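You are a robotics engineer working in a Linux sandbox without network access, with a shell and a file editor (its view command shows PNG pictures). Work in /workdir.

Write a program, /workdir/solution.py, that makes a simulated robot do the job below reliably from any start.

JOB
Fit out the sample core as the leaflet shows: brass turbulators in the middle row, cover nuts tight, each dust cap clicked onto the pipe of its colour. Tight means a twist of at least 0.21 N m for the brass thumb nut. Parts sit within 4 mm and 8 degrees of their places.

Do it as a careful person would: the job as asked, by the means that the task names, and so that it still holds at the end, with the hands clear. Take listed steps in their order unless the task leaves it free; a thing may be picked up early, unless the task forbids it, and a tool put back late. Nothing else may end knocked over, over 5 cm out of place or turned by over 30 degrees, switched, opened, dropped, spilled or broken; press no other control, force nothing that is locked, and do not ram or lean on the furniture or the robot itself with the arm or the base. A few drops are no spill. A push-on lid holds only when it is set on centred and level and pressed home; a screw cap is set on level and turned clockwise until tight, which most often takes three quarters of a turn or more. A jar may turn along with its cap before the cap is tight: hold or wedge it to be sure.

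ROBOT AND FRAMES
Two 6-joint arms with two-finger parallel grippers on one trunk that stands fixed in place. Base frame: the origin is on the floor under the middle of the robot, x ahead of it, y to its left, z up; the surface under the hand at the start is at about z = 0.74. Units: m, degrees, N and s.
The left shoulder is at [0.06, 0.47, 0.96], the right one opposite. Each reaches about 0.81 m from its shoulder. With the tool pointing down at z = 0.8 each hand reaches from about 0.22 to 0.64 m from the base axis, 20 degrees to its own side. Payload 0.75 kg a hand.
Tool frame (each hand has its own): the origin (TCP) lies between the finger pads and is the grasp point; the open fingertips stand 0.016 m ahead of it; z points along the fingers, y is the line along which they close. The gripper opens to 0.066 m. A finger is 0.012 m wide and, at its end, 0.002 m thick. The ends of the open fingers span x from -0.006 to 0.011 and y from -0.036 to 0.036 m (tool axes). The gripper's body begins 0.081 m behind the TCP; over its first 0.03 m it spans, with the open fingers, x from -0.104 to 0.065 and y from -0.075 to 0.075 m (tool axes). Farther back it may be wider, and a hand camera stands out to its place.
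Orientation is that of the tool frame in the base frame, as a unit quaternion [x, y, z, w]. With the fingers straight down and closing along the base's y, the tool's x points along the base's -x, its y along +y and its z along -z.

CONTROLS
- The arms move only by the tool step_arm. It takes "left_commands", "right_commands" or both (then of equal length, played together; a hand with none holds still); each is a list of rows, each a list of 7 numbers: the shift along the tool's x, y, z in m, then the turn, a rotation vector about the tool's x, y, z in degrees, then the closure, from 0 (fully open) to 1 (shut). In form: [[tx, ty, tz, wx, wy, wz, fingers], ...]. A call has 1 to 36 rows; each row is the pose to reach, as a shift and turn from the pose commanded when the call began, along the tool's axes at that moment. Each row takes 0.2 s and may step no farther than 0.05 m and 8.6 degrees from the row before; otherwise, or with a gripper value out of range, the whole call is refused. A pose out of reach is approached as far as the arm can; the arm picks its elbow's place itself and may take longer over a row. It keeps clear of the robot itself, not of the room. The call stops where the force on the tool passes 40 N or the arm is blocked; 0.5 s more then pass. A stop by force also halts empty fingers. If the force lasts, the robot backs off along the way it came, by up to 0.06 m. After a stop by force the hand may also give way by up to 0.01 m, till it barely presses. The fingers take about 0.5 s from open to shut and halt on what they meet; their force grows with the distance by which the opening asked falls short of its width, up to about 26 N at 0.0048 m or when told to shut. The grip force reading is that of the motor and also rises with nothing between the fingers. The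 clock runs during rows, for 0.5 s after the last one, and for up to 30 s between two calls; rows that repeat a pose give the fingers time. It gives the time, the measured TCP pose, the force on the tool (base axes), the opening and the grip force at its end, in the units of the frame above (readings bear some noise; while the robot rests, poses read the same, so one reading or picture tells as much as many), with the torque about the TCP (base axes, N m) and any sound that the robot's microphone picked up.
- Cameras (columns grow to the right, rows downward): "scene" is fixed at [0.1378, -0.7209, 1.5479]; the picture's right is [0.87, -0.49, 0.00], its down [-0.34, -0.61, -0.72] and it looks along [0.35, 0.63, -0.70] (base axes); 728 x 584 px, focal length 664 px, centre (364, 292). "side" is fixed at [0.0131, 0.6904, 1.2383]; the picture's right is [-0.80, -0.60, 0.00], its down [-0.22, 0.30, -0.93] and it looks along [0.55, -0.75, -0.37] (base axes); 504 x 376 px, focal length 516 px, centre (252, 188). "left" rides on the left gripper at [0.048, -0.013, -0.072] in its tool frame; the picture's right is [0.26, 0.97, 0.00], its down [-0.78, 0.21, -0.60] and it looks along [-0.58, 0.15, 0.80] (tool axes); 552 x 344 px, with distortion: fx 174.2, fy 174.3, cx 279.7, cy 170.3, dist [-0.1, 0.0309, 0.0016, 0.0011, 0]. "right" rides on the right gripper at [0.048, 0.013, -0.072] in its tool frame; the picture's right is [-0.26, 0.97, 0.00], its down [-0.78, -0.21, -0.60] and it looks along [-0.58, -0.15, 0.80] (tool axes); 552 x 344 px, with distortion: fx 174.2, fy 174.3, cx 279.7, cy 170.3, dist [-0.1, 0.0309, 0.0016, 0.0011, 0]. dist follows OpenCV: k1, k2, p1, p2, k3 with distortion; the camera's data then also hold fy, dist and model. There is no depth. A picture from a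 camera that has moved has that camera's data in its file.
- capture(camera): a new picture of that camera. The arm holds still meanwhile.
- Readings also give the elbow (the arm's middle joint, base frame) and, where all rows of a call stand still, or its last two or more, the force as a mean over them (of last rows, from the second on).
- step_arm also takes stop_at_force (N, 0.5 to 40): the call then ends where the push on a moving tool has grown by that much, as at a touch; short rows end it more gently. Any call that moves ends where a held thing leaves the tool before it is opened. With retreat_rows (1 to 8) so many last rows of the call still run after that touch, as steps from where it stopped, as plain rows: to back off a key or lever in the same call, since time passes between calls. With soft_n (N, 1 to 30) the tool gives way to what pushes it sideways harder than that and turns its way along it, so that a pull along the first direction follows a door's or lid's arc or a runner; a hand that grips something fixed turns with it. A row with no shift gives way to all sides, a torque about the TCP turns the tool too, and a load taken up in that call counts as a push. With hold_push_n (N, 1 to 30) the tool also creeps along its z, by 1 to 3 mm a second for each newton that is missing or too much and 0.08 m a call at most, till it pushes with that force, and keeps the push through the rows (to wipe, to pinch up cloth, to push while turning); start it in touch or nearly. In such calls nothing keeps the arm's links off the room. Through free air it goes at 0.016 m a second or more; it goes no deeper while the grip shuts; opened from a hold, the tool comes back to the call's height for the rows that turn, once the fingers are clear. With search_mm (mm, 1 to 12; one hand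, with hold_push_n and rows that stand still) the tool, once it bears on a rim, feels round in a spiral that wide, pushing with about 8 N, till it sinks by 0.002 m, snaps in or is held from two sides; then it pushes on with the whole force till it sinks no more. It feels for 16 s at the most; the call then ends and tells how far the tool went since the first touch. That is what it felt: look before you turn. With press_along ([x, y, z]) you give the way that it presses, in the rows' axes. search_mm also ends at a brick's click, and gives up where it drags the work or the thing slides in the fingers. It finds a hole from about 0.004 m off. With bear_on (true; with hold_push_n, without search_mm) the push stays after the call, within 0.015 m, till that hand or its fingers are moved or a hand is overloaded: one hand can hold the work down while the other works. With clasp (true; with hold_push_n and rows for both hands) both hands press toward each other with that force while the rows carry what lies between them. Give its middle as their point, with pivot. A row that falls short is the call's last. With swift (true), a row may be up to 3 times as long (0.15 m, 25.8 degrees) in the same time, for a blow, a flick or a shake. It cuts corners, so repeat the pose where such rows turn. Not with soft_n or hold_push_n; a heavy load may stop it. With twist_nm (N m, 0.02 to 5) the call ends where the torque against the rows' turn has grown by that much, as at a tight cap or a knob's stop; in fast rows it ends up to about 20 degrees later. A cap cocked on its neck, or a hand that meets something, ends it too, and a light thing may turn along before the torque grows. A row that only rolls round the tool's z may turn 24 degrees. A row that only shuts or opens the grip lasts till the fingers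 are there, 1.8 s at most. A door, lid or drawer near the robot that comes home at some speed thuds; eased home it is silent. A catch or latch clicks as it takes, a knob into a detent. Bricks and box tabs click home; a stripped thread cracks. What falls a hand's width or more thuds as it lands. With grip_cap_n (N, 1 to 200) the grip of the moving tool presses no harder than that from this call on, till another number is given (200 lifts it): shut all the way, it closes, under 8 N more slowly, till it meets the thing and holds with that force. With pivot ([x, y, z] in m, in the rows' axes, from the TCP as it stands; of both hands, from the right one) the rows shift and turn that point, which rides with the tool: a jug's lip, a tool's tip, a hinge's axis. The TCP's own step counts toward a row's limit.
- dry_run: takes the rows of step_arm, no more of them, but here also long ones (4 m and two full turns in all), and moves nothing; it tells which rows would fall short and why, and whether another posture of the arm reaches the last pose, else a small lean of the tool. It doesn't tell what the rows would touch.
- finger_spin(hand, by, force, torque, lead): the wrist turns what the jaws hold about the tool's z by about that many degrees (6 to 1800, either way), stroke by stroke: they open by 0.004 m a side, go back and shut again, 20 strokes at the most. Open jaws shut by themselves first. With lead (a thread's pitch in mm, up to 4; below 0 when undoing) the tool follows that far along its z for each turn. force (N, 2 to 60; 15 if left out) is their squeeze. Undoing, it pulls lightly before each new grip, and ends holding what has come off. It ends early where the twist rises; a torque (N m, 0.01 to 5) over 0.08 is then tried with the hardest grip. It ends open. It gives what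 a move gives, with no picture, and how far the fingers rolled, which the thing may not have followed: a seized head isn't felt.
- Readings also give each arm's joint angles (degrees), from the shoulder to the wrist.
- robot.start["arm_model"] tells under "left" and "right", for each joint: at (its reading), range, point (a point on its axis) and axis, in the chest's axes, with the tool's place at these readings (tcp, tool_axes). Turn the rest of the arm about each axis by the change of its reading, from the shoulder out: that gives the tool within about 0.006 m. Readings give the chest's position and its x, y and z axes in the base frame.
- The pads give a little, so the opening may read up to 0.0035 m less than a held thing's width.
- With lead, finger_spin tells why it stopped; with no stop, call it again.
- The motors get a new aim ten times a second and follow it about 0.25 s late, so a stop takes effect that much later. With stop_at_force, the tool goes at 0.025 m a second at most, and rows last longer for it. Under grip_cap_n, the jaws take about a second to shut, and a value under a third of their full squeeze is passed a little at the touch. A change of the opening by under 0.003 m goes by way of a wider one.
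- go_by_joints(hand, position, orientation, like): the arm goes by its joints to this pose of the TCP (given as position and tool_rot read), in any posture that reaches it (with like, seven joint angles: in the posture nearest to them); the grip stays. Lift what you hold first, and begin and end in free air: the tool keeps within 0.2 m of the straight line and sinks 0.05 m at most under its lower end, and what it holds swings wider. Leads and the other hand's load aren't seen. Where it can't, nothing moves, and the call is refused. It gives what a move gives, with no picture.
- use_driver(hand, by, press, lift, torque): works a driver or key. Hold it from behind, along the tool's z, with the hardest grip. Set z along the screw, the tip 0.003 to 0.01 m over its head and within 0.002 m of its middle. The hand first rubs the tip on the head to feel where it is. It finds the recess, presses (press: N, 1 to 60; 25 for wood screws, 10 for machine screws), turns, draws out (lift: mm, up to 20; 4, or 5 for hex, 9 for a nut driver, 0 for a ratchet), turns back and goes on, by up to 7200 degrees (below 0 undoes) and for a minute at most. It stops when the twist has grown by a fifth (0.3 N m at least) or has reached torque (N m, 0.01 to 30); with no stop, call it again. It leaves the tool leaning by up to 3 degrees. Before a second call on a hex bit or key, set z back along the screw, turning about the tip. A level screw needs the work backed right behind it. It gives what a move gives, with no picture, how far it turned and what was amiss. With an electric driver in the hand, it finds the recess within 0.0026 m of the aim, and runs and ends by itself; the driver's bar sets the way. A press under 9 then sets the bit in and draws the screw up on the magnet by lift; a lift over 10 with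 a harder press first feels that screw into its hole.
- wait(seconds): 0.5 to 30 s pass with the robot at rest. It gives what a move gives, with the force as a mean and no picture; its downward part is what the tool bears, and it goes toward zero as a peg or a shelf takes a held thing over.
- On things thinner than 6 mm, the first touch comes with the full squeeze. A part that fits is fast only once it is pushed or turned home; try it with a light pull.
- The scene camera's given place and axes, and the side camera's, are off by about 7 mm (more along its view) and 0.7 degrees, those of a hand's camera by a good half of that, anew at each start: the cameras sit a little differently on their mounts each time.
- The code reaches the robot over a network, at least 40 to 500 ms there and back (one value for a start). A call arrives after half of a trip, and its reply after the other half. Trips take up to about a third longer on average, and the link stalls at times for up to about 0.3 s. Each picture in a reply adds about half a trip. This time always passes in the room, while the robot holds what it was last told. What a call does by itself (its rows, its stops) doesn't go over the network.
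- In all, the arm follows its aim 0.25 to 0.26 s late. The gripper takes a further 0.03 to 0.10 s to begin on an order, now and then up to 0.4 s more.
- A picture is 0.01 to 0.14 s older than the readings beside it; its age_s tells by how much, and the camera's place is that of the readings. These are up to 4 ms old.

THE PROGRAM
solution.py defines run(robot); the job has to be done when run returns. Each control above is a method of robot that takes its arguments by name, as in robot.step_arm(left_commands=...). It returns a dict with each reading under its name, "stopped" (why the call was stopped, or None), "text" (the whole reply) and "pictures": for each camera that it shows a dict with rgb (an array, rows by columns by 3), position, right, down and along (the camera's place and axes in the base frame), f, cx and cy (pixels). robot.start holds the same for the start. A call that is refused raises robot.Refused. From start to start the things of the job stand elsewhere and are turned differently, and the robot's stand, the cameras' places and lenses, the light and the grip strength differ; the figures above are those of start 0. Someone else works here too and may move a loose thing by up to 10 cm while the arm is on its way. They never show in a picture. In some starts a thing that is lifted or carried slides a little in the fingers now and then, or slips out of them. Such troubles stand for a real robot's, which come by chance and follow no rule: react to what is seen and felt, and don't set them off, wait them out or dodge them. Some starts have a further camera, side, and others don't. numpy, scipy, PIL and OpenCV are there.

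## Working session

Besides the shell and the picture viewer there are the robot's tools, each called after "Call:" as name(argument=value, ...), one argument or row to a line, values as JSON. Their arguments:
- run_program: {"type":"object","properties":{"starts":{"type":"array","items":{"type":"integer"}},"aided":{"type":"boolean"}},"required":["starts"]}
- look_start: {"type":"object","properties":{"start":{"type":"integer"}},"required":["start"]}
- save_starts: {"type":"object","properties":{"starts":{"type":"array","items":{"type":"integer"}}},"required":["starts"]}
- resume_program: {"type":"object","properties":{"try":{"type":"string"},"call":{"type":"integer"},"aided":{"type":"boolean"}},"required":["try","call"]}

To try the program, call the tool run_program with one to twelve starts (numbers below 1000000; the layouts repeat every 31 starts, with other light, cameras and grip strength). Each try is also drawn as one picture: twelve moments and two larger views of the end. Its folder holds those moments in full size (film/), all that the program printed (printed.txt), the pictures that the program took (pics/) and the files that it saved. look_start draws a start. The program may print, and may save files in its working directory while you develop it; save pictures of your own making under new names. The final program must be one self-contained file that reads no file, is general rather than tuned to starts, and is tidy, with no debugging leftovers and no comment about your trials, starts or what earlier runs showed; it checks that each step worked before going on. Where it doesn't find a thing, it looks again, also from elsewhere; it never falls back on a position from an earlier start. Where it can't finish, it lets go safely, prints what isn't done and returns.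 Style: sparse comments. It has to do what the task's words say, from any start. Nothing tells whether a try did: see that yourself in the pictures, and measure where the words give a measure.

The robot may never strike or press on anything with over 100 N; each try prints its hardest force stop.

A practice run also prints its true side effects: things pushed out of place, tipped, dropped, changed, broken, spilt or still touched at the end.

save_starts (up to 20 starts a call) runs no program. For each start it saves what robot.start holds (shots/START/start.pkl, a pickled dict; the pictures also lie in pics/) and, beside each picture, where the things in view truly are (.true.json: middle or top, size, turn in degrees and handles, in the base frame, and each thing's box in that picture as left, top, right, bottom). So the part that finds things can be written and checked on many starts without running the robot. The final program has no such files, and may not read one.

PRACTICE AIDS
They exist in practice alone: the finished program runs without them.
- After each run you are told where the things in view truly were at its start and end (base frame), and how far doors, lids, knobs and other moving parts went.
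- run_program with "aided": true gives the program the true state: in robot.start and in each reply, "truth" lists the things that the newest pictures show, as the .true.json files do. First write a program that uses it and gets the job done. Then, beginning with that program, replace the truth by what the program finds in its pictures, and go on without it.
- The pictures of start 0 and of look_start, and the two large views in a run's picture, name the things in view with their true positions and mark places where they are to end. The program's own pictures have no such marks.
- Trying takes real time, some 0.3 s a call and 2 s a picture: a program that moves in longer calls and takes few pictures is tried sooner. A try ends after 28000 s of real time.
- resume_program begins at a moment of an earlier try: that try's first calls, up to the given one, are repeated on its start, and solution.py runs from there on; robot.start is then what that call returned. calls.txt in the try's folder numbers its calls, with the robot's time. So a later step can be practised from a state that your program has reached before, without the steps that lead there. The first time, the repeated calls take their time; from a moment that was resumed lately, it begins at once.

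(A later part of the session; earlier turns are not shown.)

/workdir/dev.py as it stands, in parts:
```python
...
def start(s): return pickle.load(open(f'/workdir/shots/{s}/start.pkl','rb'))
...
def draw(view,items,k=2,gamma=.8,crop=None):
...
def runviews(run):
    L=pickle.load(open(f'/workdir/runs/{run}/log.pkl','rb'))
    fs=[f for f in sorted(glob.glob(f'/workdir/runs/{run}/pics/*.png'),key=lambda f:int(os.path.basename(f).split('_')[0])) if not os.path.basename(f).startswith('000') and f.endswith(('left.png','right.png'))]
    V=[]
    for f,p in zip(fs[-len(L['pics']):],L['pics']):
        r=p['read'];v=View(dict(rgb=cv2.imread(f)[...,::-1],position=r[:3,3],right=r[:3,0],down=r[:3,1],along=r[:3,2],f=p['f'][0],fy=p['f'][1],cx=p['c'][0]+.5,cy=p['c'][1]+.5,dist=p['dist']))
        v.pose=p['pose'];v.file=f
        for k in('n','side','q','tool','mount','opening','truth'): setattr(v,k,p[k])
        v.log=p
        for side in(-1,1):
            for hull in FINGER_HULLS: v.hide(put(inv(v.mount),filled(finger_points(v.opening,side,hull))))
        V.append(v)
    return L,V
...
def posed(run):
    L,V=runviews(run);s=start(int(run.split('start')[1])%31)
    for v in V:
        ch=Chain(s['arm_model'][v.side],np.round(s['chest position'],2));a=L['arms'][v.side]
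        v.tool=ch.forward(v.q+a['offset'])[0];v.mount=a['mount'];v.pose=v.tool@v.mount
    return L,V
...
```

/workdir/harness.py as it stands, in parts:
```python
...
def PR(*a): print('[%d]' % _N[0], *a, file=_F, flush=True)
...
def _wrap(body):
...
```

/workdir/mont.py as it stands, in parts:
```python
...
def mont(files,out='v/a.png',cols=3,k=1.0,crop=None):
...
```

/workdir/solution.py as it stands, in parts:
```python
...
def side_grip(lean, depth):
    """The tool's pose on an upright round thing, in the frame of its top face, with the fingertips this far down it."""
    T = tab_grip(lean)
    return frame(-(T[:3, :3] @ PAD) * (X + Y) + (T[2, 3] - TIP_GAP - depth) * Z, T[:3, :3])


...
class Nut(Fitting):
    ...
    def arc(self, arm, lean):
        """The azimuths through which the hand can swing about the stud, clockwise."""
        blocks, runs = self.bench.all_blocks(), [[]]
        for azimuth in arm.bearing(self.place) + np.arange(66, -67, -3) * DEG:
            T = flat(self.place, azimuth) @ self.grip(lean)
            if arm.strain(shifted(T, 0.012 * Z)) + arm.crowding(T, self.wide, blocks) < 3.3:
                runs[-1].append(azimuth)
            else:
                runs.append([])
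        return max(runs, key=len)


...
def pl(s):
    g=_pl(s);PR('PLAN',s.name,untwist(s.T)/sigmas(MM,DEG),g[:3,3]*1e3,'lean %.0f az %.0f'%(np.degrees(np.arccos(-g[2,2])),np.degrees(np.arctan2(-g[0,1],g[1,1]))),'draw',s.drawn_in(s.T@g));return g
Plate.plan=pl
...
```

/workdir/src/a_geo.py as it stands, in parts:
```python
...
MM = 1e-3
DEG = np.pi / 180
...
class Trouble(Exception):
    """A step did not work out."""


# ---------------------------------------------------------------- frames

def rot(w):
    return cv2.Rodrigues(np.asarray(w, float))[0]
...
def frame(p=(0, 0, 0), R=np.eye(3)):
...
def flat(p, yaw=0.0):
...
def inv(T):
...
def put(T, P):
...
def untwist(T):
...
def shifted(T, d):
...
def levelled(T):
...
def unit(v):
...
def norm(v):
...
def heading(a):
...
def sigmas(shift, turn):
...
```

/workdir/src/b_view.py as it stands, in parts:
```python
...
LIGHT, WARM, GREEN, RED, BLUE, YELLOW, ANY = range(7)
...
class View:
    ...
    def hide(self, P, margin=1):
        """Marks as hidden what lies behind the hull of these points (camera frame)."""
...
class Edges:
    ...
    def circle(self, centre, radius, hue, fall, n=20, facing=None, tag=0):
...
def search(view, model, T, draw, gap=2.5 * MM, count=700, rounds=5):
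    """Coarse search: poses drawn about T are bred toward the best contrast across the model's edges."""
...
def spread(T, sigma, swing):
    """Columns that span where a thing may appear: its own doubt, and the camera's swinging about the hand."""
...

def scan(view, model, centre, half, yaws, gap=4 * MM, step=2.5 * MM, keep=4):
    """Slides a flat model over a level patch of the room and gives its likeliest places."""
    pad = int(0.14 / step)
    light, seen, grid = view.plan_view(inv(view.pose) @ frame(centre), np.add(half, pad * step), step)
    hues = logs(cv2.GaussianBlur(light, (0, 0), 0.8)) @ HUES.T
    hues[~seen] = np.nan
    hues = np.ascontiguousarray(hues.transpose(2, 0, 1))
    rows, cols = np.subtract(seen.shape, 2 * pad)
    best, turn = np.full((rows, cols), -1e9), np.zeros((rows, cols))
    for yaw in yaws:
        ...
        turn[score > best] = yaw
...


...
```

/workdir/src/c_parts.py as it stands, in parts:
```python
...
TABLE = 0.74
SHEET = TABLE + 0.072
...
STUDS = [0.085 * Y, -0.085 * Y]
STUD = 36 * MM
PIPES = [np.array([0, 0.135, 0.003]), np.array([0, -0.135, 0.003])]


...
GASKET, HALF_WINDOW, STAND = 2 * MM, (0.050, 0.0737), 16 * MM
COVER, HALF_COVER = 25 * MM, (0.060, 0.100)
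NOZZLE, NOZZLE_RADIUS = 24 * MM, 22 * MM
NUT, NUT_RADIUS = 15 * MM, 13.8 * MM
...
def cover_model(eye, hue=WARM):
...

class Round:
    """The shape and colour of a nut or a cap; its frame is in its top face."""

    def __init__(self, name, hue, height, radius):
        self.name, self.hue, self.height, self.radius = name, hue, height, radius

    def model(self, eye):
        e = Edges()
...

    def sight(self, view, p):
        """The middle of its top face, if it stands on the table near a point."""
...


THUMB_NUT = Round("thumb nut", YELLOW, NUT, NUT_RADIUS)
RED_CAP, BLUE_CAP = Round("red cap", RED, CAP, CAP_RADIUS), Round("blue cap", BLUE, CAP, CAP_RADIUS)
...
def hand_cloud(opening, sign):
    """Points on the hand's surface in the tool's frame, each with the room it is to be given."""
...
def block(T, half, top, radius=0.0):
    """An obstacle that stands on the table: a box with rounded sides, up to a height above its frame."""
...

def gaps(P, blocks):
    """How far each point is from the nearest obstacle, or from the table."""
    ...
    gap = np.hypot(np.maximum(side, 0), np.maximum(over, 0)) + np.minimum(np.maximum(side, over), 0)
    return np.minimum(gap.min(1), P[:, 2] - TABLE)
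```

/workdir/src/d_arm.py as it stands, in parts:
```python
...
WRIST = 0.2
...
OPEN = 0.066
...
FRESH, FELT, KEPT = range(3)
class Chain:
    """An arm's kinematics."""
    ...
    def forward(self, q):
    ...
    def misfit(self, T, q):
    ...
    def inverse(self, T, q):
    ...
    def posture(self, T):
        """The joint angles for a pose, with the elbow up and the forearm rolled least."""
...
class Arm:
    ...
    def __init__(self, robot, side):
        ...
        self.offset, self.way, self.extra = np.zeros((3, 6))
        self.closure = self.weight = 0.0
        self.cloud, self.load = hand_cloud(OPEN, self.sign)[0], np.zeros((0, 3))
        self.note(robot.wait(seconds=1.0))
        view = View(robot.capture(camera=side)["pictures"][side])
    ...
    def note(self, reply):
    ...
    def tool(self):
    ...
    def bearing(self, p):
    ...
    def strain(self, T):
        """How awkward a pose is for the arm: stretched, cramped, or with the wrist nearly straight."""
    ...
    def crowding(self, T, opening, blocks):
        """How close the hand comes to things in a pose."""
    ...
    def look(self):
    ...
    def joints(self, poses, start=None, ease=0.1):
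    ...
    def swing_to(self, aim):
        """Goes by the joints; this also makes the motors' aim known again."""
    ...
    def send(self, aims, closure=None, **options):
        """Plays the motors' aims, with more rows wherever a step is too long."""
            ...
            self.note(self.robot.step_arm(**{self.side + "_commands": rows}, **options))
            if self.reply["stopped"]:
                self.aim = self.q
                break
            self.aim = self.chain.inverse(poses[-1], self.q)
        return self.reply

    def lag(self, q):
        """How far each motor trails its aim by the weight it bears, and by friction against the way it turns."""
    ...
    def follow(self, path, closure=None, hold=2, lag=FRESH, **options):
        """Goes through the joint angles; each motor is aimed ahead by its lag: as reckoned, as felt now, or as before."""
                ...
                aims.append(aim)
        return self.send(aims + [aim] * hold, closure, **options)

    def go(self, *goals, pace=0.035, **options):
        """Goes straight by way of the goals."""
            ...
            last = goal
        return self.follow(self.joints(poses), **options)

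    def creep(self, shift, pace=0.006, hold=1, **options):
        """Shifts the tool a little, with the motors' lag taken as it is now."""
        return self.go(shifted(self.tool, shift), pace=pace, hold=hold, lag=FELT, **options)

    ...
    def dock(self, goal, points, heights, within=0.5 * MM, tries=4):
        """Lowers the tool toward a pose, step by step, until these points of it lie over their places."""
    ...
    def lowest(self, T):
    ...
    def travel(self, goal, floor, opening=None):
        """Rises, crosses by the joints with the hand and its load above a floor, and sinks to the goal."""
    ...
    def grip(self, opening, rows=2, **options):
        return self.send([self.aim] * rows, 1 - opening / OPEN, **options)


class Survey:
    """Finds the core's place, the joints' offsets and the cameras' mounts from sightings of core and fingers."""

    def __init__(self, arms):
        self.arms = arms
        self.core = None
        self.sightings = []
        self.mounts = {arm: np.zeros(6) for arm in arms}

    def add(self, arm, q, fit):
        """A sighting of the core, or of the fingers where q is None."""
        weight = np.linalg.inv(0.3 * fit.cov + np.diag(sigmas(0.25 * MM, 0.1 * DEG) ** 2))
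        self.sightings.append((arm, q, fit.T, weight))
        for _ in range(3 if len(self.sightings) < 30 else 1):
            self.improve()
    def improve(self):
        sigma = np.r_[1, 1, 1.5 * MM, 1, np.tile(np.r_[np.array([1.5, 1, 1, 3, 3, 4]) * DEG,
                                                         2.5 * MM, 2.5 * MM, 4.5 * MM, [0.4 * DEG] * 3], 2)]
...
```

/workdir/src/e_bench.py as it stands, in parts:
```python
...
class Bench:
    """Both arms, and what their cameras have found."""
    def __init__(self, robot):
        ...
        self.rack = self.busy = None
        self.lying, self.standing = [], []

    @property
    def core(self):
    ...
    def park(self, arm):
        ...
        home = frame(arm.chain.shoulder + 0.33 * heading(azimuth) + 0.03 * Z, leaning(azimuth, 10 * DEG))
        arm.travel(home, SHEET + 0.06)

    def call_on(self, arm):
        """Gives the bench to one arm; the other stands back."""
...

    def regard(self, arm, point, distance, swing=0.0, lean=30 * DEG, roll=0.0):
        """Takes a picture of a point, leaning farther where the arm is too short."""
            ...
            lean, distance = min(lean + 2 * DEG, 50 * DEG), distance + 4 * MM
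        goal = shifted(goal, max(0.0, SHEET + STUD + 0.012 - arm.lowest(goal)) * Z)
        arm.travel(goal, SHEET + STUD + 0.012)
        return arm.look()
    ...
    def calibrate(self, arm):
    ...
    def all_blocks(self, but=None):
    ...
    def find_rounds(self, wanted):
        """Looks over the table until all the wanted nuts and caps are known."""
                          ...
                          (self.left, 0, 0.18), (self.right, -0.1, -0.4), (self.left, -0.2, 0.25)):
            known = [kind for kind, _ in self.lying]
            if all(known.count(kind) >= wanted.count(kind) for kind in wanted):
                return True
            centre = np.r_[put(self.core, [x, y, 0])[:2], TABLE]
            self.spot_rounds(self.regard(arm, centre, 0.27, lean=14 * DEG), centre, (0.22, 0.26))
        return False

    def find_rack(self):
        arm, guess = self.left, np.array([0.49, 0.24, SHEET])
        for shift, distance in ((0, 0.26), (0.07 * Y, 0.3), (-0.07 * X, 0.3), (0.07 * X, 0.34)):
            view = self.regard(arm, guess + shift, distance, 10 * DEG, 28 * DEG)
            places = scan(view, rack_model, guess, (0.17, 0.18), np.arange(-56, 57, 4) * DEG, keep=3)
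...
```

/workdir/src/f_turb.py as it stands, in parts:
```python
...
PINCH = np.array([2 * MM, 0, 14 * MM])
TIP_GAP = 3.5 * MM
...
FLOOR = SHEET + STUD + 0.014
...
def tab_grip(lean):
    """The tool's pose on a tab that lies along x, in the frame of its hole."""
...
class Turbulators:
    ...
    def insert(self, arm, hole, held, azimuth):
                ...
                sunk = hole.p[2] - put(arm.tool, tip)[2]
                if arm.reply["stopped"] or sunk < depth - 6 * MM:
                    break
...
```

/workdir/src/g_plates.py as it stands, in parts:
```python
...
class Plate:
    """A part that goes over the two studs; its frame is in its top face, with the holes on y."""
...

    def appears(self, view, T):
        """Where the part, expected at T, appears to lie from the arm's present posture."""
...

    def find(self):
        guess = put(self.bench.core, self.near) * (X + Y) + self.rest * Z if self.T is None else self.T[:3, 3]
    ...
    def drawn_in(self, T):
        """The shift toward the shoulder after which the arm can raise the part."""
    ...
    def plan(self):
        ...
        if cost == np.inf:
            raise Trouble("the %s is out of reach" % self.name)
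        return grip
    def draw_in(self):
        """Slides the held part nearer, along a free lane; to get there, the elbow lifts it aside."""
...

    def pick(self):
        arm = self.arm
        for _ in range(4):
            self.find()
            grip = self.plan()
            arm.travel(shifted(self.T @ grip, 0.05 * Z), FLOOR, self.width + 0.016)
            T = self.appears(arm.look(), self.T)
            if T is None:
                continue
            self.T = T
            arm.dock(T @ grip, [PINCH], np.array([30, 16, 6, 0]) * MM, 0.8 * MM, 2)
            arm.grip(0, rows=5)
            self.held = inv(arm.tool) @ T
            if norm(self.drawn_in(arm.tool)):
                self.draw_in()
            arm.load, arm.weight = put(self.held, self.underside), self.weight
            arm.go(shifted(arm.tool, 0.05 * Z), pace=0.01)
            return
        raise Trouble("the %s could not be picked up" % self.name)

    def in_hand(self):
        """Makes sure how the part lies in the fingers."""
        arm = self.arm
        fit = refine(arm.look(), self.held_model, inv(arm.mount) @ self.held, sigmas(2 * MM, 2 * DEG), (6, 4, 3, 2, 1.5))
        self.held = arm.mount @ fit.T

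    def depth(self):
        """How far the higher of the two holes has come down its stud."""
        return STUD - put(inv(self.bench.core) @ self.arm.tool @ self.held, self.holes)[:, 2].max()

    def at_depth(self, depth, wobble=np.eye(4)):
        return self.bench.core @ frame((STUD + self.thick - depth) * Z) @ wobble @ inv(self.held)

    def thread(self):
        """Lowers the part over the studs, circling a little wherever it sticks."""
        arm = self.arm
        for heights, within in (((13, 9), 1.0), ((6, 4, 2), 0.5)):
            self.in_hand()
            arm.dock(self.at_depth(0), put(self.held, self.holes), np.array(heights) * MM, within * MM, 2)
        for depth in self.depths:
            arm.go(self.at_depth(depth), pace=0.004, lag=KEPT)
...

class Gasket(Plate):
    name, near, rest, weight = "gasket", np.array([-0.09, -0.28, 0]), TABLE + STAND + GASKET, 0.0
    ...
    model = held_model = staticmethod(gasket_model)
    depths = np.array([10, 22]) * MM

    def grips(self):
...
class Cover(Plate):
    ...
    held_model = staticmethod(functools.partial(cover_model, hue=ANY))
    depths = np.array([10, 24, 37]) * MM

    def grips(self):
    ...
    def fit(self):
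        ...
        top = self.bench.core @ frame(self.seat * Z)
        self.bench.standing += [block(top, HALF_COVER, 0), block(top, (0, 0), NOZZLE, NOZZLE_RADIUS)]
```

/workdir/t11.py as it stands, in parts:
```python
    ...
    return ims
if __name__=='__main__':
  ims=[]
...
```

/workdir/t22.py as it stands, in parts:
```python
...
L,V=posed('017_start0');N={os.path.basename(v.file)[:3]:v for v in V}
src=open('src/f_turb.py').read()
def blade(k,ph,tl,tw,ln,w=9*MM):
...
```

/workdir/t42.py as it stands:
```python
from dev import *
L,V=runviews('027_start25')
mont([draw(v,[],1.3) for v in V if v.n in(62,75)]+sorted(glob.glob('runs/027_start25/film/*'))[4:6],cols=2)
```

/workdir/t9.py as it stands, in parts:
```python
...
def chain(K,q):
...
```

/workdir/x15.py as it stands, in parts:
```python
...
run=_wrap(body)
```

View /workdir/v/a.png

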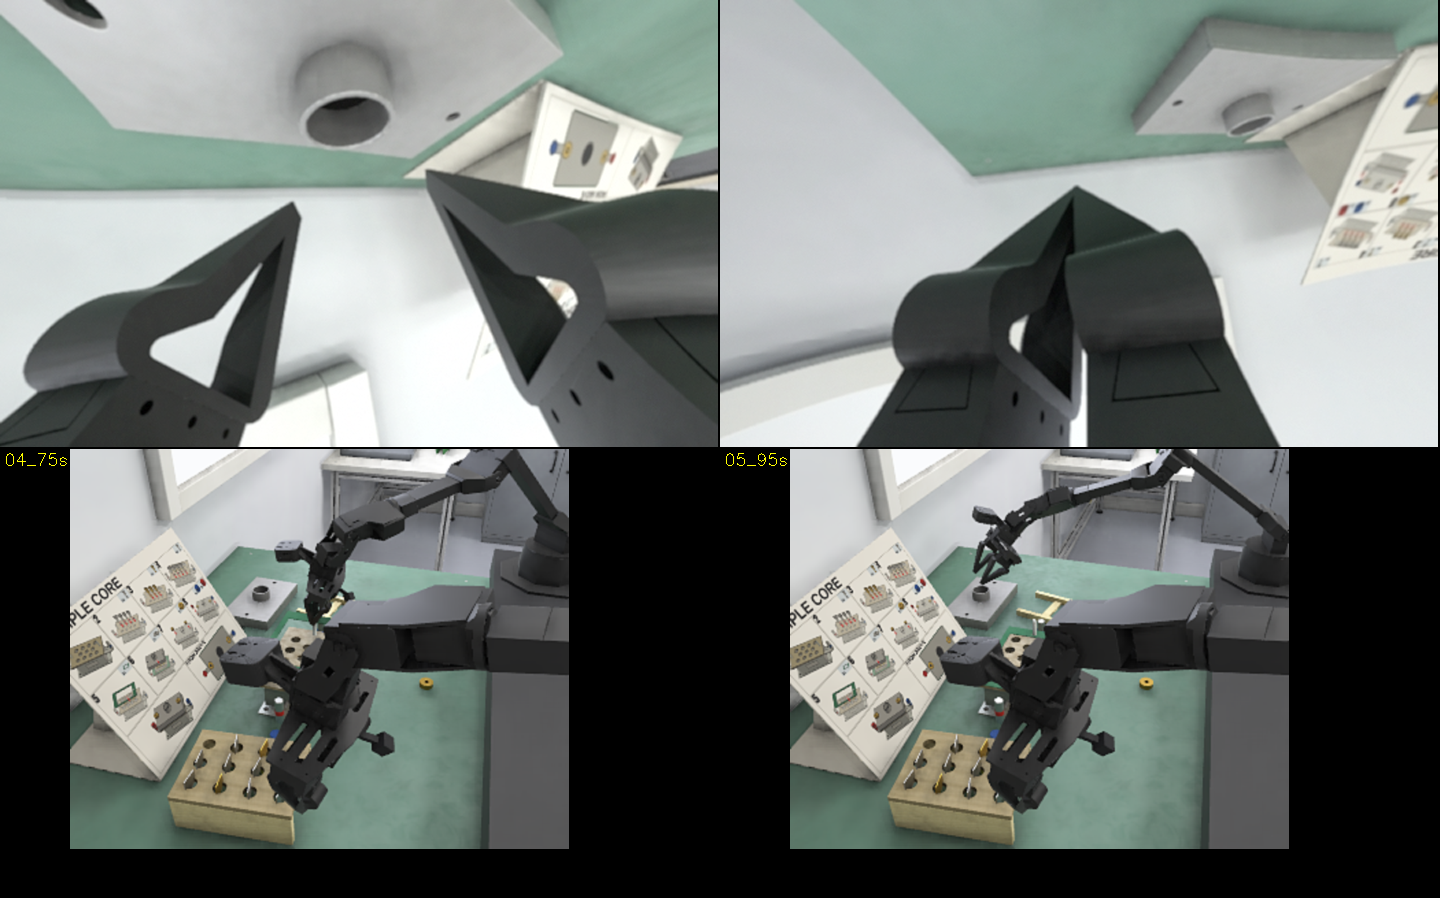

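```bash
cd /workdir; cat > t43.py <<'E'
from dev import *
for run in('027_start13','027_start25','027_start24'):
    L=pickle.load(open(f'runs/{run}/log.pkl','rb'));s=start(int(run.split('start')[1]));ch=Chain(s['arm_model']['right'],np.round(s['chest position'],2))
    A=[];B=[];Q=[]
    for m in L['moves']:
        if m['side']!='right' or np.abs(m['aim']-m['q']).max()<1e-9: continue
        T=ch.forward(m['q'])[0];J=ch.misfit(T,m['q'])[1];A.append(J.T@np.r_[m['F'],m['M']]);B.append((m['aim']-m['q'])/DEG);Q.append(np.hypot(*(put(T,-WRIST*Z)-ch.shoulder)[:2]))
    A=np.array(A);B=np.array(B);Q=np.array(Q)
    for j in range(6):
        Xm=np.c_[A[:,j],np.ones(len(A)),Q];c=np.linalg.lstsq(Xm,B[:,j],rcond=None)[0];print(run,j,c,'res',np.std(B[:,j]-Xm@c).round(2),'sd tau',A[:,j].std().round(2),'sd lag',B[:,j].std().round(2))
L,V=runviews('027_start13')
out=[]
for v in V:
    if v.n in(102,103,114,122,148,216,217): out.append(draw(v,[],1.4))
print([v.n for v in V])
mont(out[:6],cols=2)
E
python t43.py
```

```text
027_start13 0 [-0.17 -0.08  0.07] res 0.14 sd tau 0.61 sd lag 0.17
027_start13 1 [-0.19 -1.58  1.62] res 0.84 sd tau 1.84 sd lag 0.91
027_start13 2 [-0.13 -0.01 -0.53] res 0.27 sd tau 2.07 sd lag 0.4
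027_start13 3 [-0.17 -0.27  0.8 ] res 0.29 sd tau 0.13 sd lag 0.3
027_start13 4 [ 0.   -0.31  0.42] res 0.31 sd tau 1.33 sd lag 0.31
027_start13 5 [-2.28  0.33 -0.89] res 0.33 sd tau 0.03 sd lag 0.34
027_start25 0 [-0.23  0.16 -0.5 ] res 0.19 sd tau 0.63 sd lag 0.24
027_start25 1 [-0.24 -3.4   6.13] res 1.14 sd tau 1.48 sd lag 1.26
027_start25 2 [-0.11 -0.8   1.36] res 0.65 sd tau 1.81 sd lag 0.67
027_start25 3 [-0.19  0.26  1.27] res 1.45 sd tau 0.2 sd lag 1.45
027_start25 4 [-0.02  0.04 -0.23] res 0.54 sd tau 1.35 sd lag 0.54
027_start25 5 [-6.97 -1.16  0.85] res 1.25 sd tau 0.03 sd lag 1.27
027_start24 0 [ 0.05  0.51 -1.04] res 0.17 sd tau 0.39 sd lag 0.18
027_start24 1 [-0.31 -2.87  3.74] res 0.83 sd tau 1.95 sd lag 1.08
027_start24 2 [-0.17  0.11 -0.83] res 0.28 sd tau 1.86 sd lag 0.44
027_start24 3 [-0.1  -0.79  1.54] res 0.31 sd tau 0.15 sd lag 0.33
027_start24 4 [ 0.04 -0.54  0.77] res 0.31 sd tau 1.0 sd lag 0.32
027_start24 5 [-0.29  0.83 -1.52] res 0.35 sd tau 0.04 sd lag 0.37
[9, 11, 13, 15, 17, 19, 21, 23, 25, 27, 29, 31, 39, 42, 47, 54, 56, 60, 62, 64, 66, 68, 76, 79, 82, 89, 91, 93, 95, 97, 99, 103, 105, 112, 114, 122, 124, 126, 128, 130, 133, 136, 139, 142, 145, 148, 151, 154, 157, 160, 163, 166, 169, 172, 175, 178, 181, 184, 187, 190, 193, 196, 199, 202, 205, 208, 211, 216]
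```

View /workdir/v/a.png

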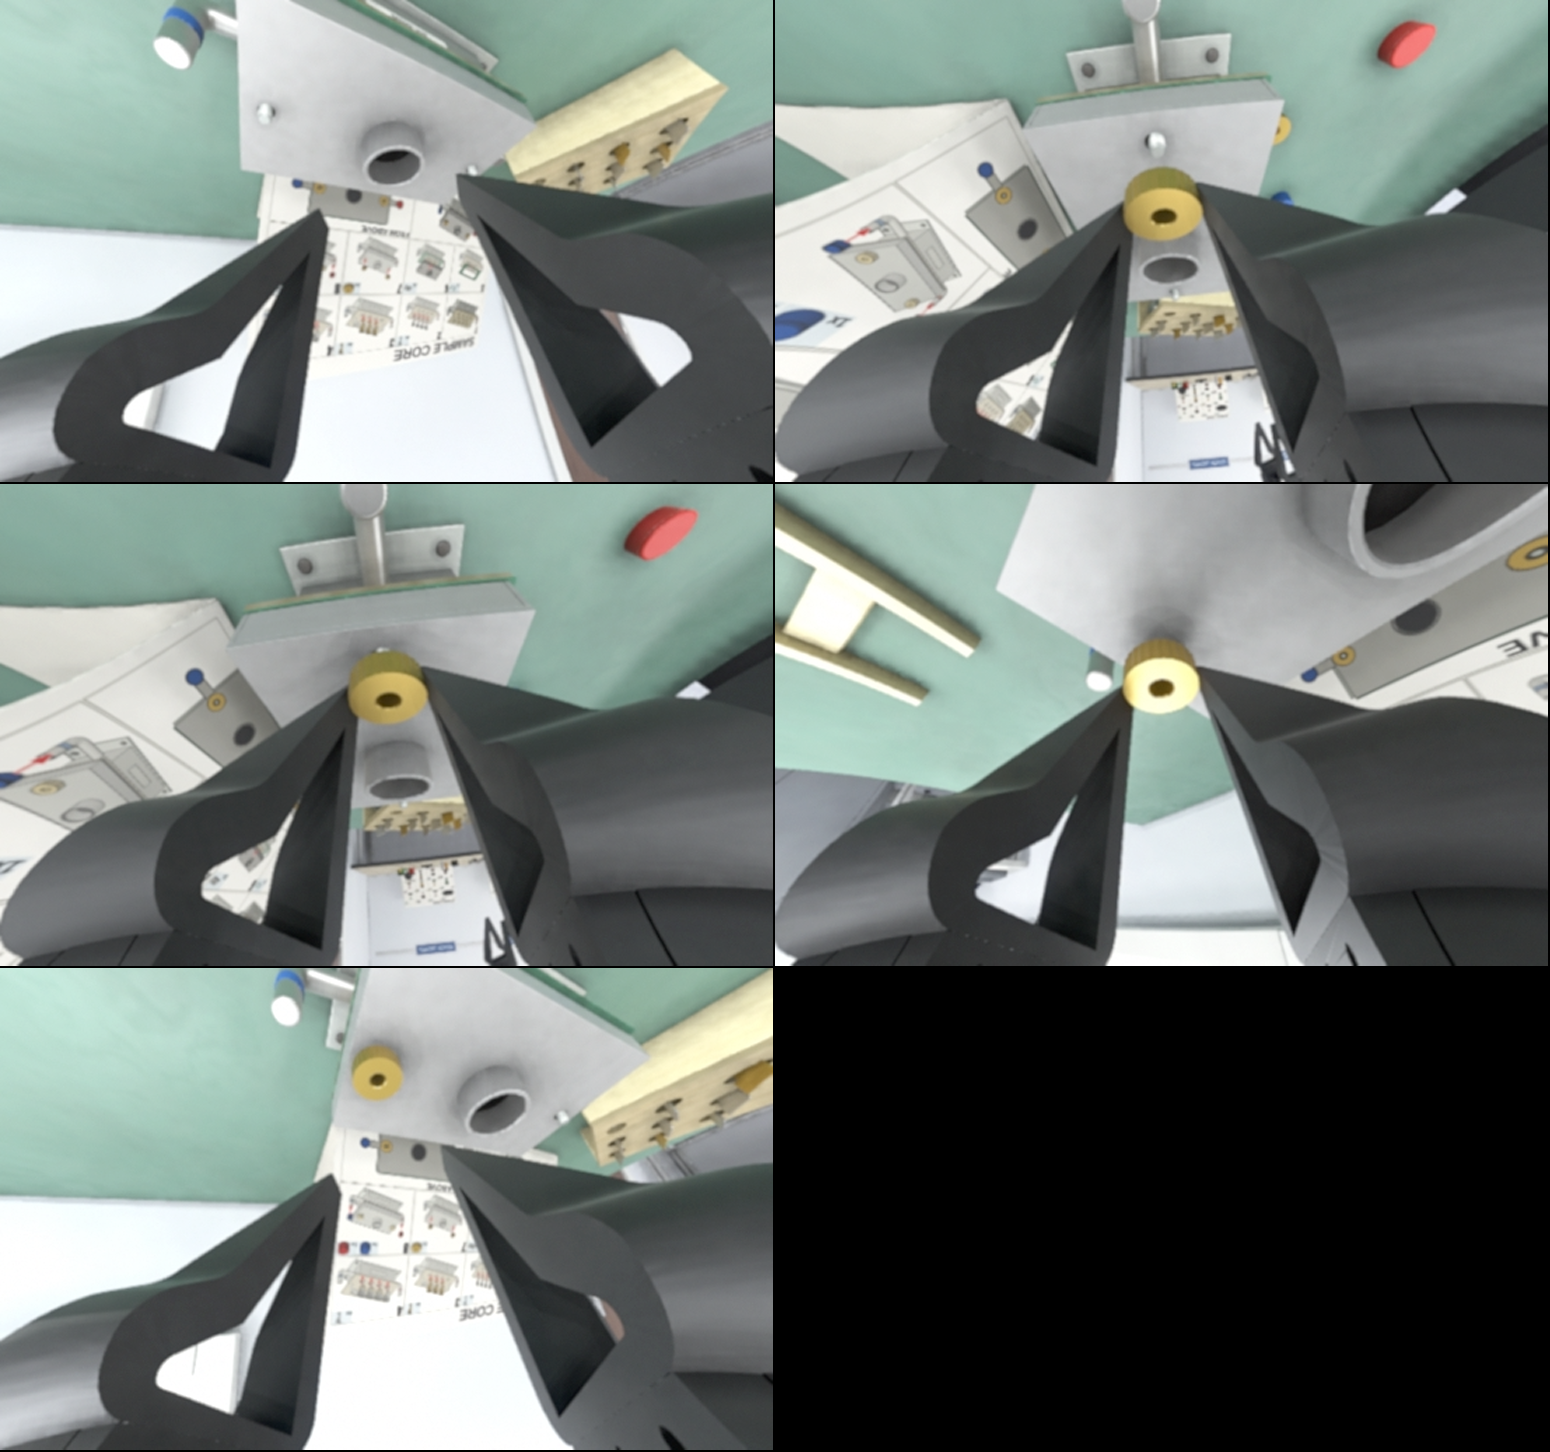

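```bash
cd /workdir; python - <<'E'
p='src/a_geo.py';s=open(p).read()
s=s.replace('''    """A step did not work out."""
''','''    """A step did not work out."""


class Slipped(Trouble):
    """A part has left the fingers, or was not where they closed."""
''')
open(p,'w').write(s)

p='src/d_arm.py';s=open(p).read()
s=s.replace('''        self.closure = self.weight = 0.0
''','''        self.closure = self.weight = self.width = 0.0
''')
s=s.replace('''            if self.reply["stopped"]:
                self.aim = self.q
                break
            self.aim = self.chain.inverse(poses[-1], self.q)
        return self.reply
''','''            self.stopped = self.reply["stopped"]
            if self.stopped:
                self.swing_to(self.q + self.lag(self.q)[0])
                break
            self.aim = self.chain.inverse(poses[-1], self.q)
        if len(self.load) and ("left the tool" in (self.stopped or "") or self.opening < self.width - 6 * MM):
            raise Slipped("a part slipped from the %s hand" % self.side)
''')
s=s.replace('''        self.cloud, self.load = hand_cloud(OPEN, self.sign)[0], np.zeros((0, 3))
''','''        self.cloud, self.load, self.stopped = hand_cloud(OPEN, self.sign)[0], np.zeros((0, 3)), None
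''')
s=s.replace('''        if self.reply["stopped"]:
            raise Trouble("the %s arm was stopped on its way" % self.side)
''','''        if self.stopped:
            raise Trouble("the %s arm was stopped on its way" % self.side)
''')
s=s.replace('''        return self.send([self.aim] * rows, 1 - opening / OPEN, **options)
''','''        self.send([self.aim] * rows, 1 - opening / OPEN, **options)

    def take(self, T, points, width):
        """Shuts the fingers on a part at T, and gives its pose in the tool's frame."""
        self.grip(0, rows=5)
        if abs(self.opening - width) > 5 * MM:
            raise Slipped("the %s hand missed a part" % self.side)
        held = inv(self.tool) @ T
        self.load, self.width = put(held, points), width
        return held

    def let_go(self, opening, rise=0.0):
        self.load, self.weight = self.load[:0], 0.0
        self.grip(opening, rows=3)
        if rise:
            self.go(shifted(self.tool, rise * Z), pace=0.012)
''')
s=s.replace("return self.send(aims + [aim] * hold, closure, **options)","self.send(aims + [aim] * hold, closure, **options)")
s=s.replace("return self.follow(self.joints(poses), **options)","self.follow(self.joints(poses), **options)")
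s=s.replace("return self.go(shifted(self.tool, shift), pace=pace, hold=hold, lag=FELT, **options)","self.go(shifted(self.tool, shift), pace=pace, hold=hold, lag=FELT, **options)")
s=s.replace("sigma = np.r_[1, 1, 1.5 * MM, 1,","sigma = np.r_[1, 1, 0.1 * MM, 1,")
open(p,'w').write(s)

p='src/c_parts.py';s=open(p).read()
s=s.replace('''class Round:''','''def covered_model(eye):
    """The seated cover, and the pipe at its nearer end."""
    e = cover_model(eye, ANY)
    for pipe in PIPES:
        if eye @ unit(pipe * Y) > 0.09:
            e.circle(pipe - (GASKET + COVER) * Z, PIPE_RADIUS, ANY, 0.25, 40, tag=6)
    return e


class Round:''')
s=s.replace('''PIPES = [np.array([0, 0.135, 0.003]), np.array([0, -0.135, 0.003])]
''','''PIPES, PIPE_RADIUS = [np.array([0, 0.135, 0.003]), np.array([0, -0.135, 0.003])], 8 * MM
''')
open(p,'w').write(s)

p='src/b_view.py';s=open(p).read()
s=s.replace('''def scan(view''','''def appears(view, model, T, share=0.5):
    """Where a level thing that is expected at T appears to lie from the arm's present posture."""
    T = inv(view.pose) @ T
    T = search(view, model, T, spread(T, sigmas(2.5 * MM, DEG) * (1, 1, 1, 0.1, 0.1, 1), 0.3 * DEG), 1.5 * MM, 400)
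    fit = refine(view, model, T, sigmas(4 * MM, 0.5 * DEG), (3, 2, 1.5))
    return view.pose @ fit.T if fit.count > 60 and fit.share > share else None


def scan(view''')
open(p,'w').write(s)

p='src/g_plates.py';s=open(p).read()
a=s.index("    def appears(self");b=s.index("    def find(self)")
s=s[:a]+s[b:]
a=s.index("    def pick(self)");b=s.index("class Gasket")
s=s[:a]+'''    def pick(self):
        arm = self.arm
        self.find()
        grip = self.plan()
        arm.travel(shifted(self.T @ grip, 0.05 * Z), FLOOR, self.width + 0.016)
        T = appears(arm.look(), self.model, self.T)
        if T is None:
            raise Slipped("the %s has moved" % self.name)
        self.T = levelled(T)
        arm.dock(self.T @ grip, [PINCH], np.array([30, 16, 6, 0]) * MM, 0.8 * MM, 2)
        self.held = arm.take(self.T, self.underside, self.width)
        if norm(self.drawn_in(arm.tool)):
            self.draw_in()
        arm.weight = self.weight
        arm.go(shifted(arm.tool, 0.05 * Z), pace=0.01)

    def in_hand(self):
        """How the part lies in the fingers now."""
        view, T, sigma = self.arm.look(), inv(self.arm.mount) @ self.held, sigmas(2 * MM, 2 * DEG)
        fit = refine(view, self.held_model, T, sigma, (6, 4, 3, 2, 1.5))
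        if fit.share < 0.65:
            moved = search(view, self.held_model, T, np.diag(sigma), 1.5 * MM)
            fit = max(fit, refine(view, self.held_model, moved, sigma, (3, 2, 1.5)), key=lambda f: f.count)
        return self.arm.mount @ fit.T if fit.share > 0.45 else self.held

    def depth(self):
        """How far the higher of the two holes has come down its stud."""
        return STUD - put(inv(self.bench.core) @ self.arm.tool @ self.in_hand(), self.holes)[:, 2].max() - self.hollow

    def at_depth(self, depth, wobble=np.eye(4)):
        return self.bench.core @ frame((STUD + self.thick - self.hollow - depth) * Z) @ wobble @ inv(self.held)

    def thread(self):
        """Lowers the part over the studs, circling lightly and ever wider while it rests on them."""
        arm = self.arm
        for heights, within in ((np.arange(self.hollow + 13 * MM, 8 * MM, -5 * MM), MM), (np.array([6, 4, 2]) * MM, 0.5 * MM)):
            self.held = self.in_hand()
            arm.dock(self.at_depth(0), put(self.held, self.holes), heights, within, 2)
        turns = np.linspace(0, 4 * np.pi, 21)
        for n, radius in enumerate(np.array([0, 2, 3, 4, 5, 6, 7]) * MM):
            depth = (5 + n) * MM
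            arm.go(*[self.at_depth(depth, flat(size * heading(a + n), 5 * size * np.sin((1.5 + n % 2) * a)))
                     for a, size in zip(turns, radius * np.sin(turns / 4) ** 2) if radius or not a], pace=0.003, lag=KEPT)
            if self.depth() > 4.2 * MM:
                arm.go(self.at_depth(self.release), pace=0.004, lag=KEPT)
                if self.depth() > self.release - 7 * MM:
                    return
        raise Trouble("the %s does not go over the studs" % self.name)

    def fit(self):
        arm = self.arm
        self.pick()
        self.held = self.in_hand()
        over = self.at_depth(-0.02 - self.hollow)
        arm.travel(shifted(over, 0.01 * Z - 0.2 * Y - 0.03 * X), over[2, 3] - arm.tool[2, 3] + arm.lowest(arm.tool))
        arm.go(shifted(over, -2 * MM * heading(arm.bearing(over[:3, 3]))), pace=0.025)
        self.thread()
        arm.let_go(self.width + 0.008, 0.05)


'''+s[b:]
s=s.replace("    depths = np.array([10, 22]) * MM\n","    hollow, release = 0.0, 22 * MM\n").replace("    depths = np.array([10, 24, 37]) * MM\n","    hollow, release = 20.5 * MM, 16 * MM\n")
open(p,'w').write(s)

p='src/e_bench.py';s=open(p).read()
s=s.replace('''    def regard(self''','''    def persist(self, step, tries=4):
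        """Does a step, and begins it anew whenever its part gets away."""
        for left in reversed(range(tries)):
            try:
                return step()
            except Slipped as slip:
                print("Trying again:", slip)
                self.busy.let_go(min(self.busy.width + 0.02, OPEN), 0.03)
                if not left:
                    raise

    def regard(self''')
open(p,'w').write(s)

p='src/f_turb.py';s=open(p).read()
s=s.replace('arm.reply["stopped"]','arm.stopped')
open(p,'w').write(s)
E
cat > src/h_small.py <<'E'


# ---------------------------------------------------------------- nuts and caps

PAD = np.array([2.5 * MM, 0, 10 * MM])
LEANS = [float(lean) for lean in np.arange(6, 58, 3) * DEG]
PITCH = 1.25 * MM


@functools.cache
def side_grip(lean, depth):
    """The tool's pose on an upright round thing, in the frame of its top face, with the fingertips this far down it."""
    T = tab_grip(lean)
    return frame(-(T[:3, :3] @ PAD) * (X + Y) + (T[2, 3] - TIP_GAP - depth) * Z, T[:3, :3])


class Fitting:
    """A nut or a cap on its way from the table to the top of a post; its frame is in its top face."""

    def __init__(self, bench, kind, post):
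        self.bench, self.kind, self.post = bench, kind, post
        self.top = put(bench.core, post)
        self.wide = 2 * kind.radius + 0.014
        self.arm = self.held = None

    def grip(self, lean):
        return side_grip(lean, self.depth)

    def face(self, arm, p, lean):
        return arm.face(p, self.grip(lean), self.bench.all_blocks(p), lambda _: self.wide)

    def pick(self, arm, p, lean, azimuth):
        self.arm, bench = arm, self.bench
        bench.call_on(arm)
        arm.travel(flat(p + 0.04 * Z, azimuth) @ self.grip(lean), bench.floor, self.wide)
        bench.lying = [(kind, q) for kind, q in bench.lying if q is not p]
        p = self.kind.sight(arm.look(), p)
        if p is None:
            raise Slipped("the %s has moved" % self.kind.name)
        arm.dock(flat(p, azimuth) @ self.grip(lean), [PAD], np.array([26, 14, 5, 0]) * MM, 0.8 * MM, 2)
        self.held = arm.take(flat(p, azimuth), [-self.kind.height * Z], 2 * self.kind.radius - MM)
        self.held[1, 3] = 0
        arm.go(shifted(arm.tool, 0.04 * Z), pace=0.012, hold=0)

    def hover(self, p, azimuth):
        """Brings the held part over a point, and makes sure how it lies in the fingers."""
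        arm = self.arm
        arm.travel(self.over(p + 0.025 * Z, azimuth), self.bench.floor)
        view, T = arm.look(), inv(arm.mount) @ self.held
        sigma = np.r_[2 * MM, 0.4 * MM, 2 * MM, 0.5 * DEG, 2 * DEG, 1e-3]
        fits = [refine(view, self.kind.model, start, sigma)
                for start in (T, search(view, self.kind.model, T, np.diag(1.5 * sigma), MM, 200))]
        self.held = arm.mount @ max(fits, key=lambda fit: fit.count + 5 * (fit is fits[0])).T
        view.hide(put(inv(arm.mount) @ self.held, self.kind.rims), 2)
        return view

    def over(self, p, azimuth):
        """The tool's pose that stands the held part on a point."""
        return flat(p + self.kind.height * Z, azimuth) @ inv(self.held)

    def hand_on(self, giver, taker, p):
        """Moves the part to a free place on the table that both arms reach."""
        blocks = self.bench.all_blocks(p)
        places = np.array([(x, y, p[2]) for x in np.arange(0.26, 0.46, 0.02) for y in np.arange(-0.12, 0.13, 0.02)])
        room = gaps(places - 0.1 * Z, blocks, False)
        far = [max(norm((place - arm.chain.shoulder)[:2]) for arm in (giver, taker)) for place in places]
        place = places[np.argmax(np.minimum(room, 0.08) - 0.5 * np.maximum(far, 0.57))]
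        plans = [(self.face(giver, p, lean), giver.face(place, self.grip(lean), blocks, lambda _: self.wide), lean)
                 for lean in LEANS]
        (first, pick), (second, put_down), lean = min(plans, key=lambda plan: plan[0][0] + plan[1][0])
        if first + second == np.inf:
            raise Trouble("the %s is out of reach" % self.kind.name)
        self.pick(giver, p, lean, pick)
        foot = place - self.kind.height * Z
        self.hover(foot, put_down)
        giver.dock(self.over(foot, put_down), [PAD], np.array([14, 6, 1, -2.5]) * MM, 3 * MM, 0)
        giver.let_go(self.wide, 0.04)
        self.bench.lying.append((self.kind, place))

    def fetch(self):
        """Picks the part up with the arm and the lean that suit its place, and gives the azimuth to begin with."""
        ends = {(arm, lean): self.way_on(arm, lean) for arm in self.bench.arms for lean in LEANS}
        (taker, _), (least, _) = min(ends.items(), key=lambda item: item[1][0])
        if least == np.inf:
            raise Trouble("the place of the %s is out of reach" % self.kind.name)
        for handed in (False, True):
            parts = self.bench.find_round(self.kind)
            plans = [(cost + first, arm, p, lean, pick, azimuth) for (arm, lean), (cost, azimuth) in ends.items()
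                     if cost < least + 8 for p in parts for first, pick in [self.face(arm, p, lean)]]
            cost, *plan, azimuth = min(plans, key=lambda plan: plan[0])
            if cost < least + 10 or handed and cost < np.inf:
                self.pick(*plan)
                return azimuth
            giver = next(arm for arm in self.bench.arms if arm is not taker)
            self.hand_on(giver, taker, min(parts, key=lambda p: abs(p[1])))
        raise Trouble("the %s is out of reach" % self.kind.name)

    def approach(self, azimuth):
        """Lowers the held part until it all but touches the post."""
        seat = frame((GASKET + COVER) * Z)
        cover = appears(self.hover(self.top, azimuth), covered_model, self.bench.core @ seat)
        if cover is not None:
            self.top = put(cover @ inv(seat), self.post)
        self.arm.dock(self.over(self.top, azimuth), put(self.held, [-self.kind.height * Z]),
                      np.array([15, 9, 5, 2.5]) * MM, 0.4 * MM, 3)

    def height(self):
        """How far the held part's foot is above the post's top."""
        return put(self.arm.tool @ self.held, -self.kind.height * Z)[2] - self.top[2]


class Nut(Fitting):
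    depth = 10 * MM

    def arc(self, arm, lean):
        """The azimuths through which the hand can swing about the stud, clockwise."""
        blocks, runs = self.bench.all_blocks(), [[]]
        for azimuth in arm.bearing(self.top) + np.arange(66, -67, -6) * DEG:
            T = flat(self.top + 6 * MM * Z, azimuth) @ self.grip(lean)
            if arm.strain(shifted(T, 0.012 * Z)) < 3.3 and arm.crowding(T, self.wide, blocks) < 1:
                runs[-1].append(azimuth)
            else:
                runs.append([])
        return max(runs, key=len)

    def way_on(self, arm, lean):
        arc = self.arc(arm, lean)
        return (200 / len(arc) + (lean / (40 * DEG)) ** 2, arc) if len(arc) > 6 else (np.inf, None)

    def swing(self, arc, lean, sunk, **options):
        self.arm.follow(self.arm.joints([flat(self.top + (NUT - sunk) * Z, a) @ self.grip(lean) for a in arc]), **options)

    def fit(self):
        arc = self.fetch()
        arm = self.arm
        self.approach(arc[0])
        arm.go(self.over(self.top - 5 * MM * Z, arc[0]), pace=0.003, lag=KEPT)
        arm.follow(arm.joints([self.over(self.top - 5 * MM * Z, azimuth) for azimuth in arc]))
        self.note('first')
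        arm.let_go(self.wide - 0.003)
        lean = min(LEANS, key=lambda lean: self.way_on(arm, lean)[0])
        turned, arc = arc[0] - arc[-1], self.arc(arm, lean)
        while turned < 9.5 * 2 * np.pi:
            sunk = min(PITCH * turned / (2 * np.pi), STUD - GASKET - COVER)
            self.swing(arc[::-1], lean, sunk + MM, closure=1 - (self.wide - 0.003) / OPEN)
            arm.grip(0, rows=3)
            self.note('gripped')
            self.swing(arc, lean, sunk, hold=1)
            turned += arc[0] - arc[-1]
            self.note('stroke %.0f' % (turned / DEG))
            arm.grip(self.wide - 0.003, rows=2)
        arm.let_go(self.wide, 0.04)


class Cap(Fitting):
    depth = 9 * MM

    def way_on(self, arm, lean):
        cost, azimuth = self.face(arm, self.top + 4 * MM * Z, lean)
        return cost + (lean / (35 * DEG)) ** 2, azimuth

    def fit(self):
        azimuth = self.fetch()
        arm = self.arm
        self.approach(azimuth)
        for depth in (3, 8, 13, 18, 24, 32, 42):
            arm.go(self.over(self.top - depth * MM * Z, azimuth), pace=0.003, lag=KEPT)
            self.note('press %d' % depth)
            if 'click' in arm.reply['text']:
                break
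        arm.go(self.over(self.top + self.height() * Z, azimuth), pace=0.006)
        arm.let_go(self.wide - 0.004, 0.05)
E
python - <<'E'
import os;os.chdir('/workdir')
p='src/c_parts.py';s=open(p).read()
s=s.replace('''        self.name, self.hue, self.height, self.radius = name, hue, height, radius
''','''        self.name, self.hue, self.height, self.radius = name, hue, height, radius
        self.rims = np.array([radius * heading(a) - z * Z for a in np.arange(0, 360, 20) * DEG for z in (0, height)])
''')
s=s.replace('def gaps(P, blocks):','def gaps(P, blocks, table=True):').replace('''    return np.minimum(gap.min(1), P[:, 2] - TABLE)''','''    return np.minimum(gap.min(1), P[:, 2] - TABLE) if table else side.min(1)''')
open(p,'w').write(s)
p='src/e_bench.py';s=open(p).read()
s=s.replace('''        self.lying, self.standing = [], []
''','''        self.lying, self.standing = [], []
        self.floor = SHEET + STUD + 0.014
''')
s=s.replace("arm.travel(home, SHEET + 0.06)","arm.travel(home, self.floor + 0.01)")
s=s.replace('''        goal = shifted(goal, max(0.0, SHEET + STUD + 0.012 - arm.lowest(goal)) * Z)
        arm.travel(goal, SHEET + STUD + 0.012)''','''        arm.travel(shifted(goal, max(0.0, self.floor - arm.lowest(goal)) * Z), self.floor)''')
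s=s.replace('''    def find_rack(self):''','''    def find_round(self, kind):
        if not self.find_rounds([kind]):
            raise Trouble("no %s is in sight" % kind.name)
        return [p for other, p in self.lying if other is kind]

    def find_rack(self):''')
s=s.replace('''            known = [kind for kind, _ in self.lying]
            if all(known.count(kind) >= wanted.count(kind) for kind in wanted):
                return True
''','''            if self.knows(wanted):
                break
''').replace('''(0.22, 0.26))
        return False
''','''(0.22, 0.26))
        return self.knows(wanted)

    def knows(self, wanted):
        known = [kind for kind, _ in self.lying]
        return all(known.count(kind) >= wanted.count(kind) for kind in wanted)
''')
open(p,'w').write(s)
p='src/g_plates.py';s=open(p).read()
s=s.replace('''        self.bench.standing += [block(top, HALF_COVER, 0), block(top, (0, 0), NOZZLE, NOZZLE_RADIUS)]
''','''        self.bench.standing += [block(top, HALF_COVER, 0), block(top, (0, 0), NOZZLE, NOZZLE_RADIUS)]
        self.bench.floor = top[2, 3] + NOZZLE + 0.014
''')
open(p,'w').write(s)
E
cat > x12.py <<'E'
def TR(rb,name='nut'):
    return [(np.round(np.array(t['centre'])*1e3).astype(int).tolist(),t['yaw'],t['tilt']) for t in (rb.truth or []) if name in t['name']]
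_ih=Plate.in_hand
def ih(s):
    held=s.held;h=_ih(s);a=s.arm;_LOG[-1].update(held=h,name=s.name)
    W=inv(s.bench.core)@a.tool@h
    PR('INHAND',s.name,untwist(inv(held)@h)/sigmas(MM,DEG),_FT[-1].count,'%.2f'%_FT[-1].share,'holes',(put(W,s.holes)-STUDS-(STUD-s.hollow)*Z).ravel()*1e3,'op %.1f'%(a.opening*1e3));return h
Plate.in_hand=ih
_FT=[];_refine=refine
def refine(*a,**k):
    f=_refine(*a,**k);_FT.append(f);return f
_pl=Plate.plan
def pl(s):
    g=_pl(s);PR('PLAN',s.name,untwist(s.T)/sigmas(MM,DEG),g[:3,3]*1e3,'lean %.0f az %.0f'%(np.degrees(np.arccos(-g[2,2])),np.degrees(np.arctan2(-g[0,1],g[1,1]))),'draw',s.drawn_in(s.T@g));return g
Plate.plan=pl
_appears=appears
def appears(v,m,T,*a):
    r=_appears(v,m,T,*a);PR('APPEARS',None if r is None else untwist(inv(T)@r)/sigmas(MM,DEG),_FT[-1].count,'%.2f'%_FT[-1].share);_LOG[-1].update(app=(getattr(m,'__name__',''),_FT[-1].T));return r
_fp=Fitting.pick
def fp(s,arm,p,lean,az):
    PR('PICK',s.kind.name,arm.side,p*1e3,'lean %.0f az %.0f'%(lean/DEG,az/DEG));_fp(s,arm,p,lean,az)
Fitting.pick=fp
_fh=Fitting.hover
def fh(s,p,az):
    h=s.held;v=_fh(s,p,az);_LOG[-1].update(held=s.held,name=s.kind.name);PR('HOVER',p*1e3,'az %.0f'%(az/DEG),untwist(inv(h)@s.held)/sigmas(MM,DEG),[(f.count,round(f.share,2)) for f in _FT[-2:]]);return v
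Fitting.hover=fh
_fa=Fitting.approach
def fa(s,az):
    _fa(s,az);s.note('docked')
Fitting.approach=fa
def fn(s,w):
    a=s.arm;r=a.reply
    if a.robot.truth is not None and w!='gripped':a.look()
    PR('NOTE',w,(put(a.tool@s.held,-s.kind.height*Z)-s.top)*1e3,'op %.1f'%(a.opening*1e3),'F',a.force,'M',r[a.side+'_moment'],'lag',(a.aim-a.q)[3:]/DEG,[t for t in TR(a.robot,s.kind.name.split()[-1]) if t[0][2]>790 and abs(t[0][1]-s.top[1]*1e3)<40])
Fitting.note=fn
E
cat > x15.py <<'E'
def body(robot):
    B=Bench(robot);L,R=B.arms
    B.calibrate(R);B.calibrate(L);B.find_rack()
    PR('core',untwist(B.core)/sigmas(MM,DEG))
    PR(B.find_rounds([THUMB_NUT,THUMB_NUT,RED_CAP,BLUE_CAP]),[(k.name,p*1e3) for k,p in B.lying])
    for P in(Gasket,Cover): B.persist(P(B).fit)
    for s in STUDS[::-1]: B.persist(Nut(B,THUMB_NUT,s+STUD*Z).fit)
    for k,p in zip((RED_CAP,BLUE_CAP),PIPES):
        B.persist(Cap(B,k,p).fit);B.regard(B.busy,put(B.core,p),.16)
    B.park(B.busy)
run=_wrap(body)
E
./mk.sh x12.py x15.py
```

```text
(no output)
```

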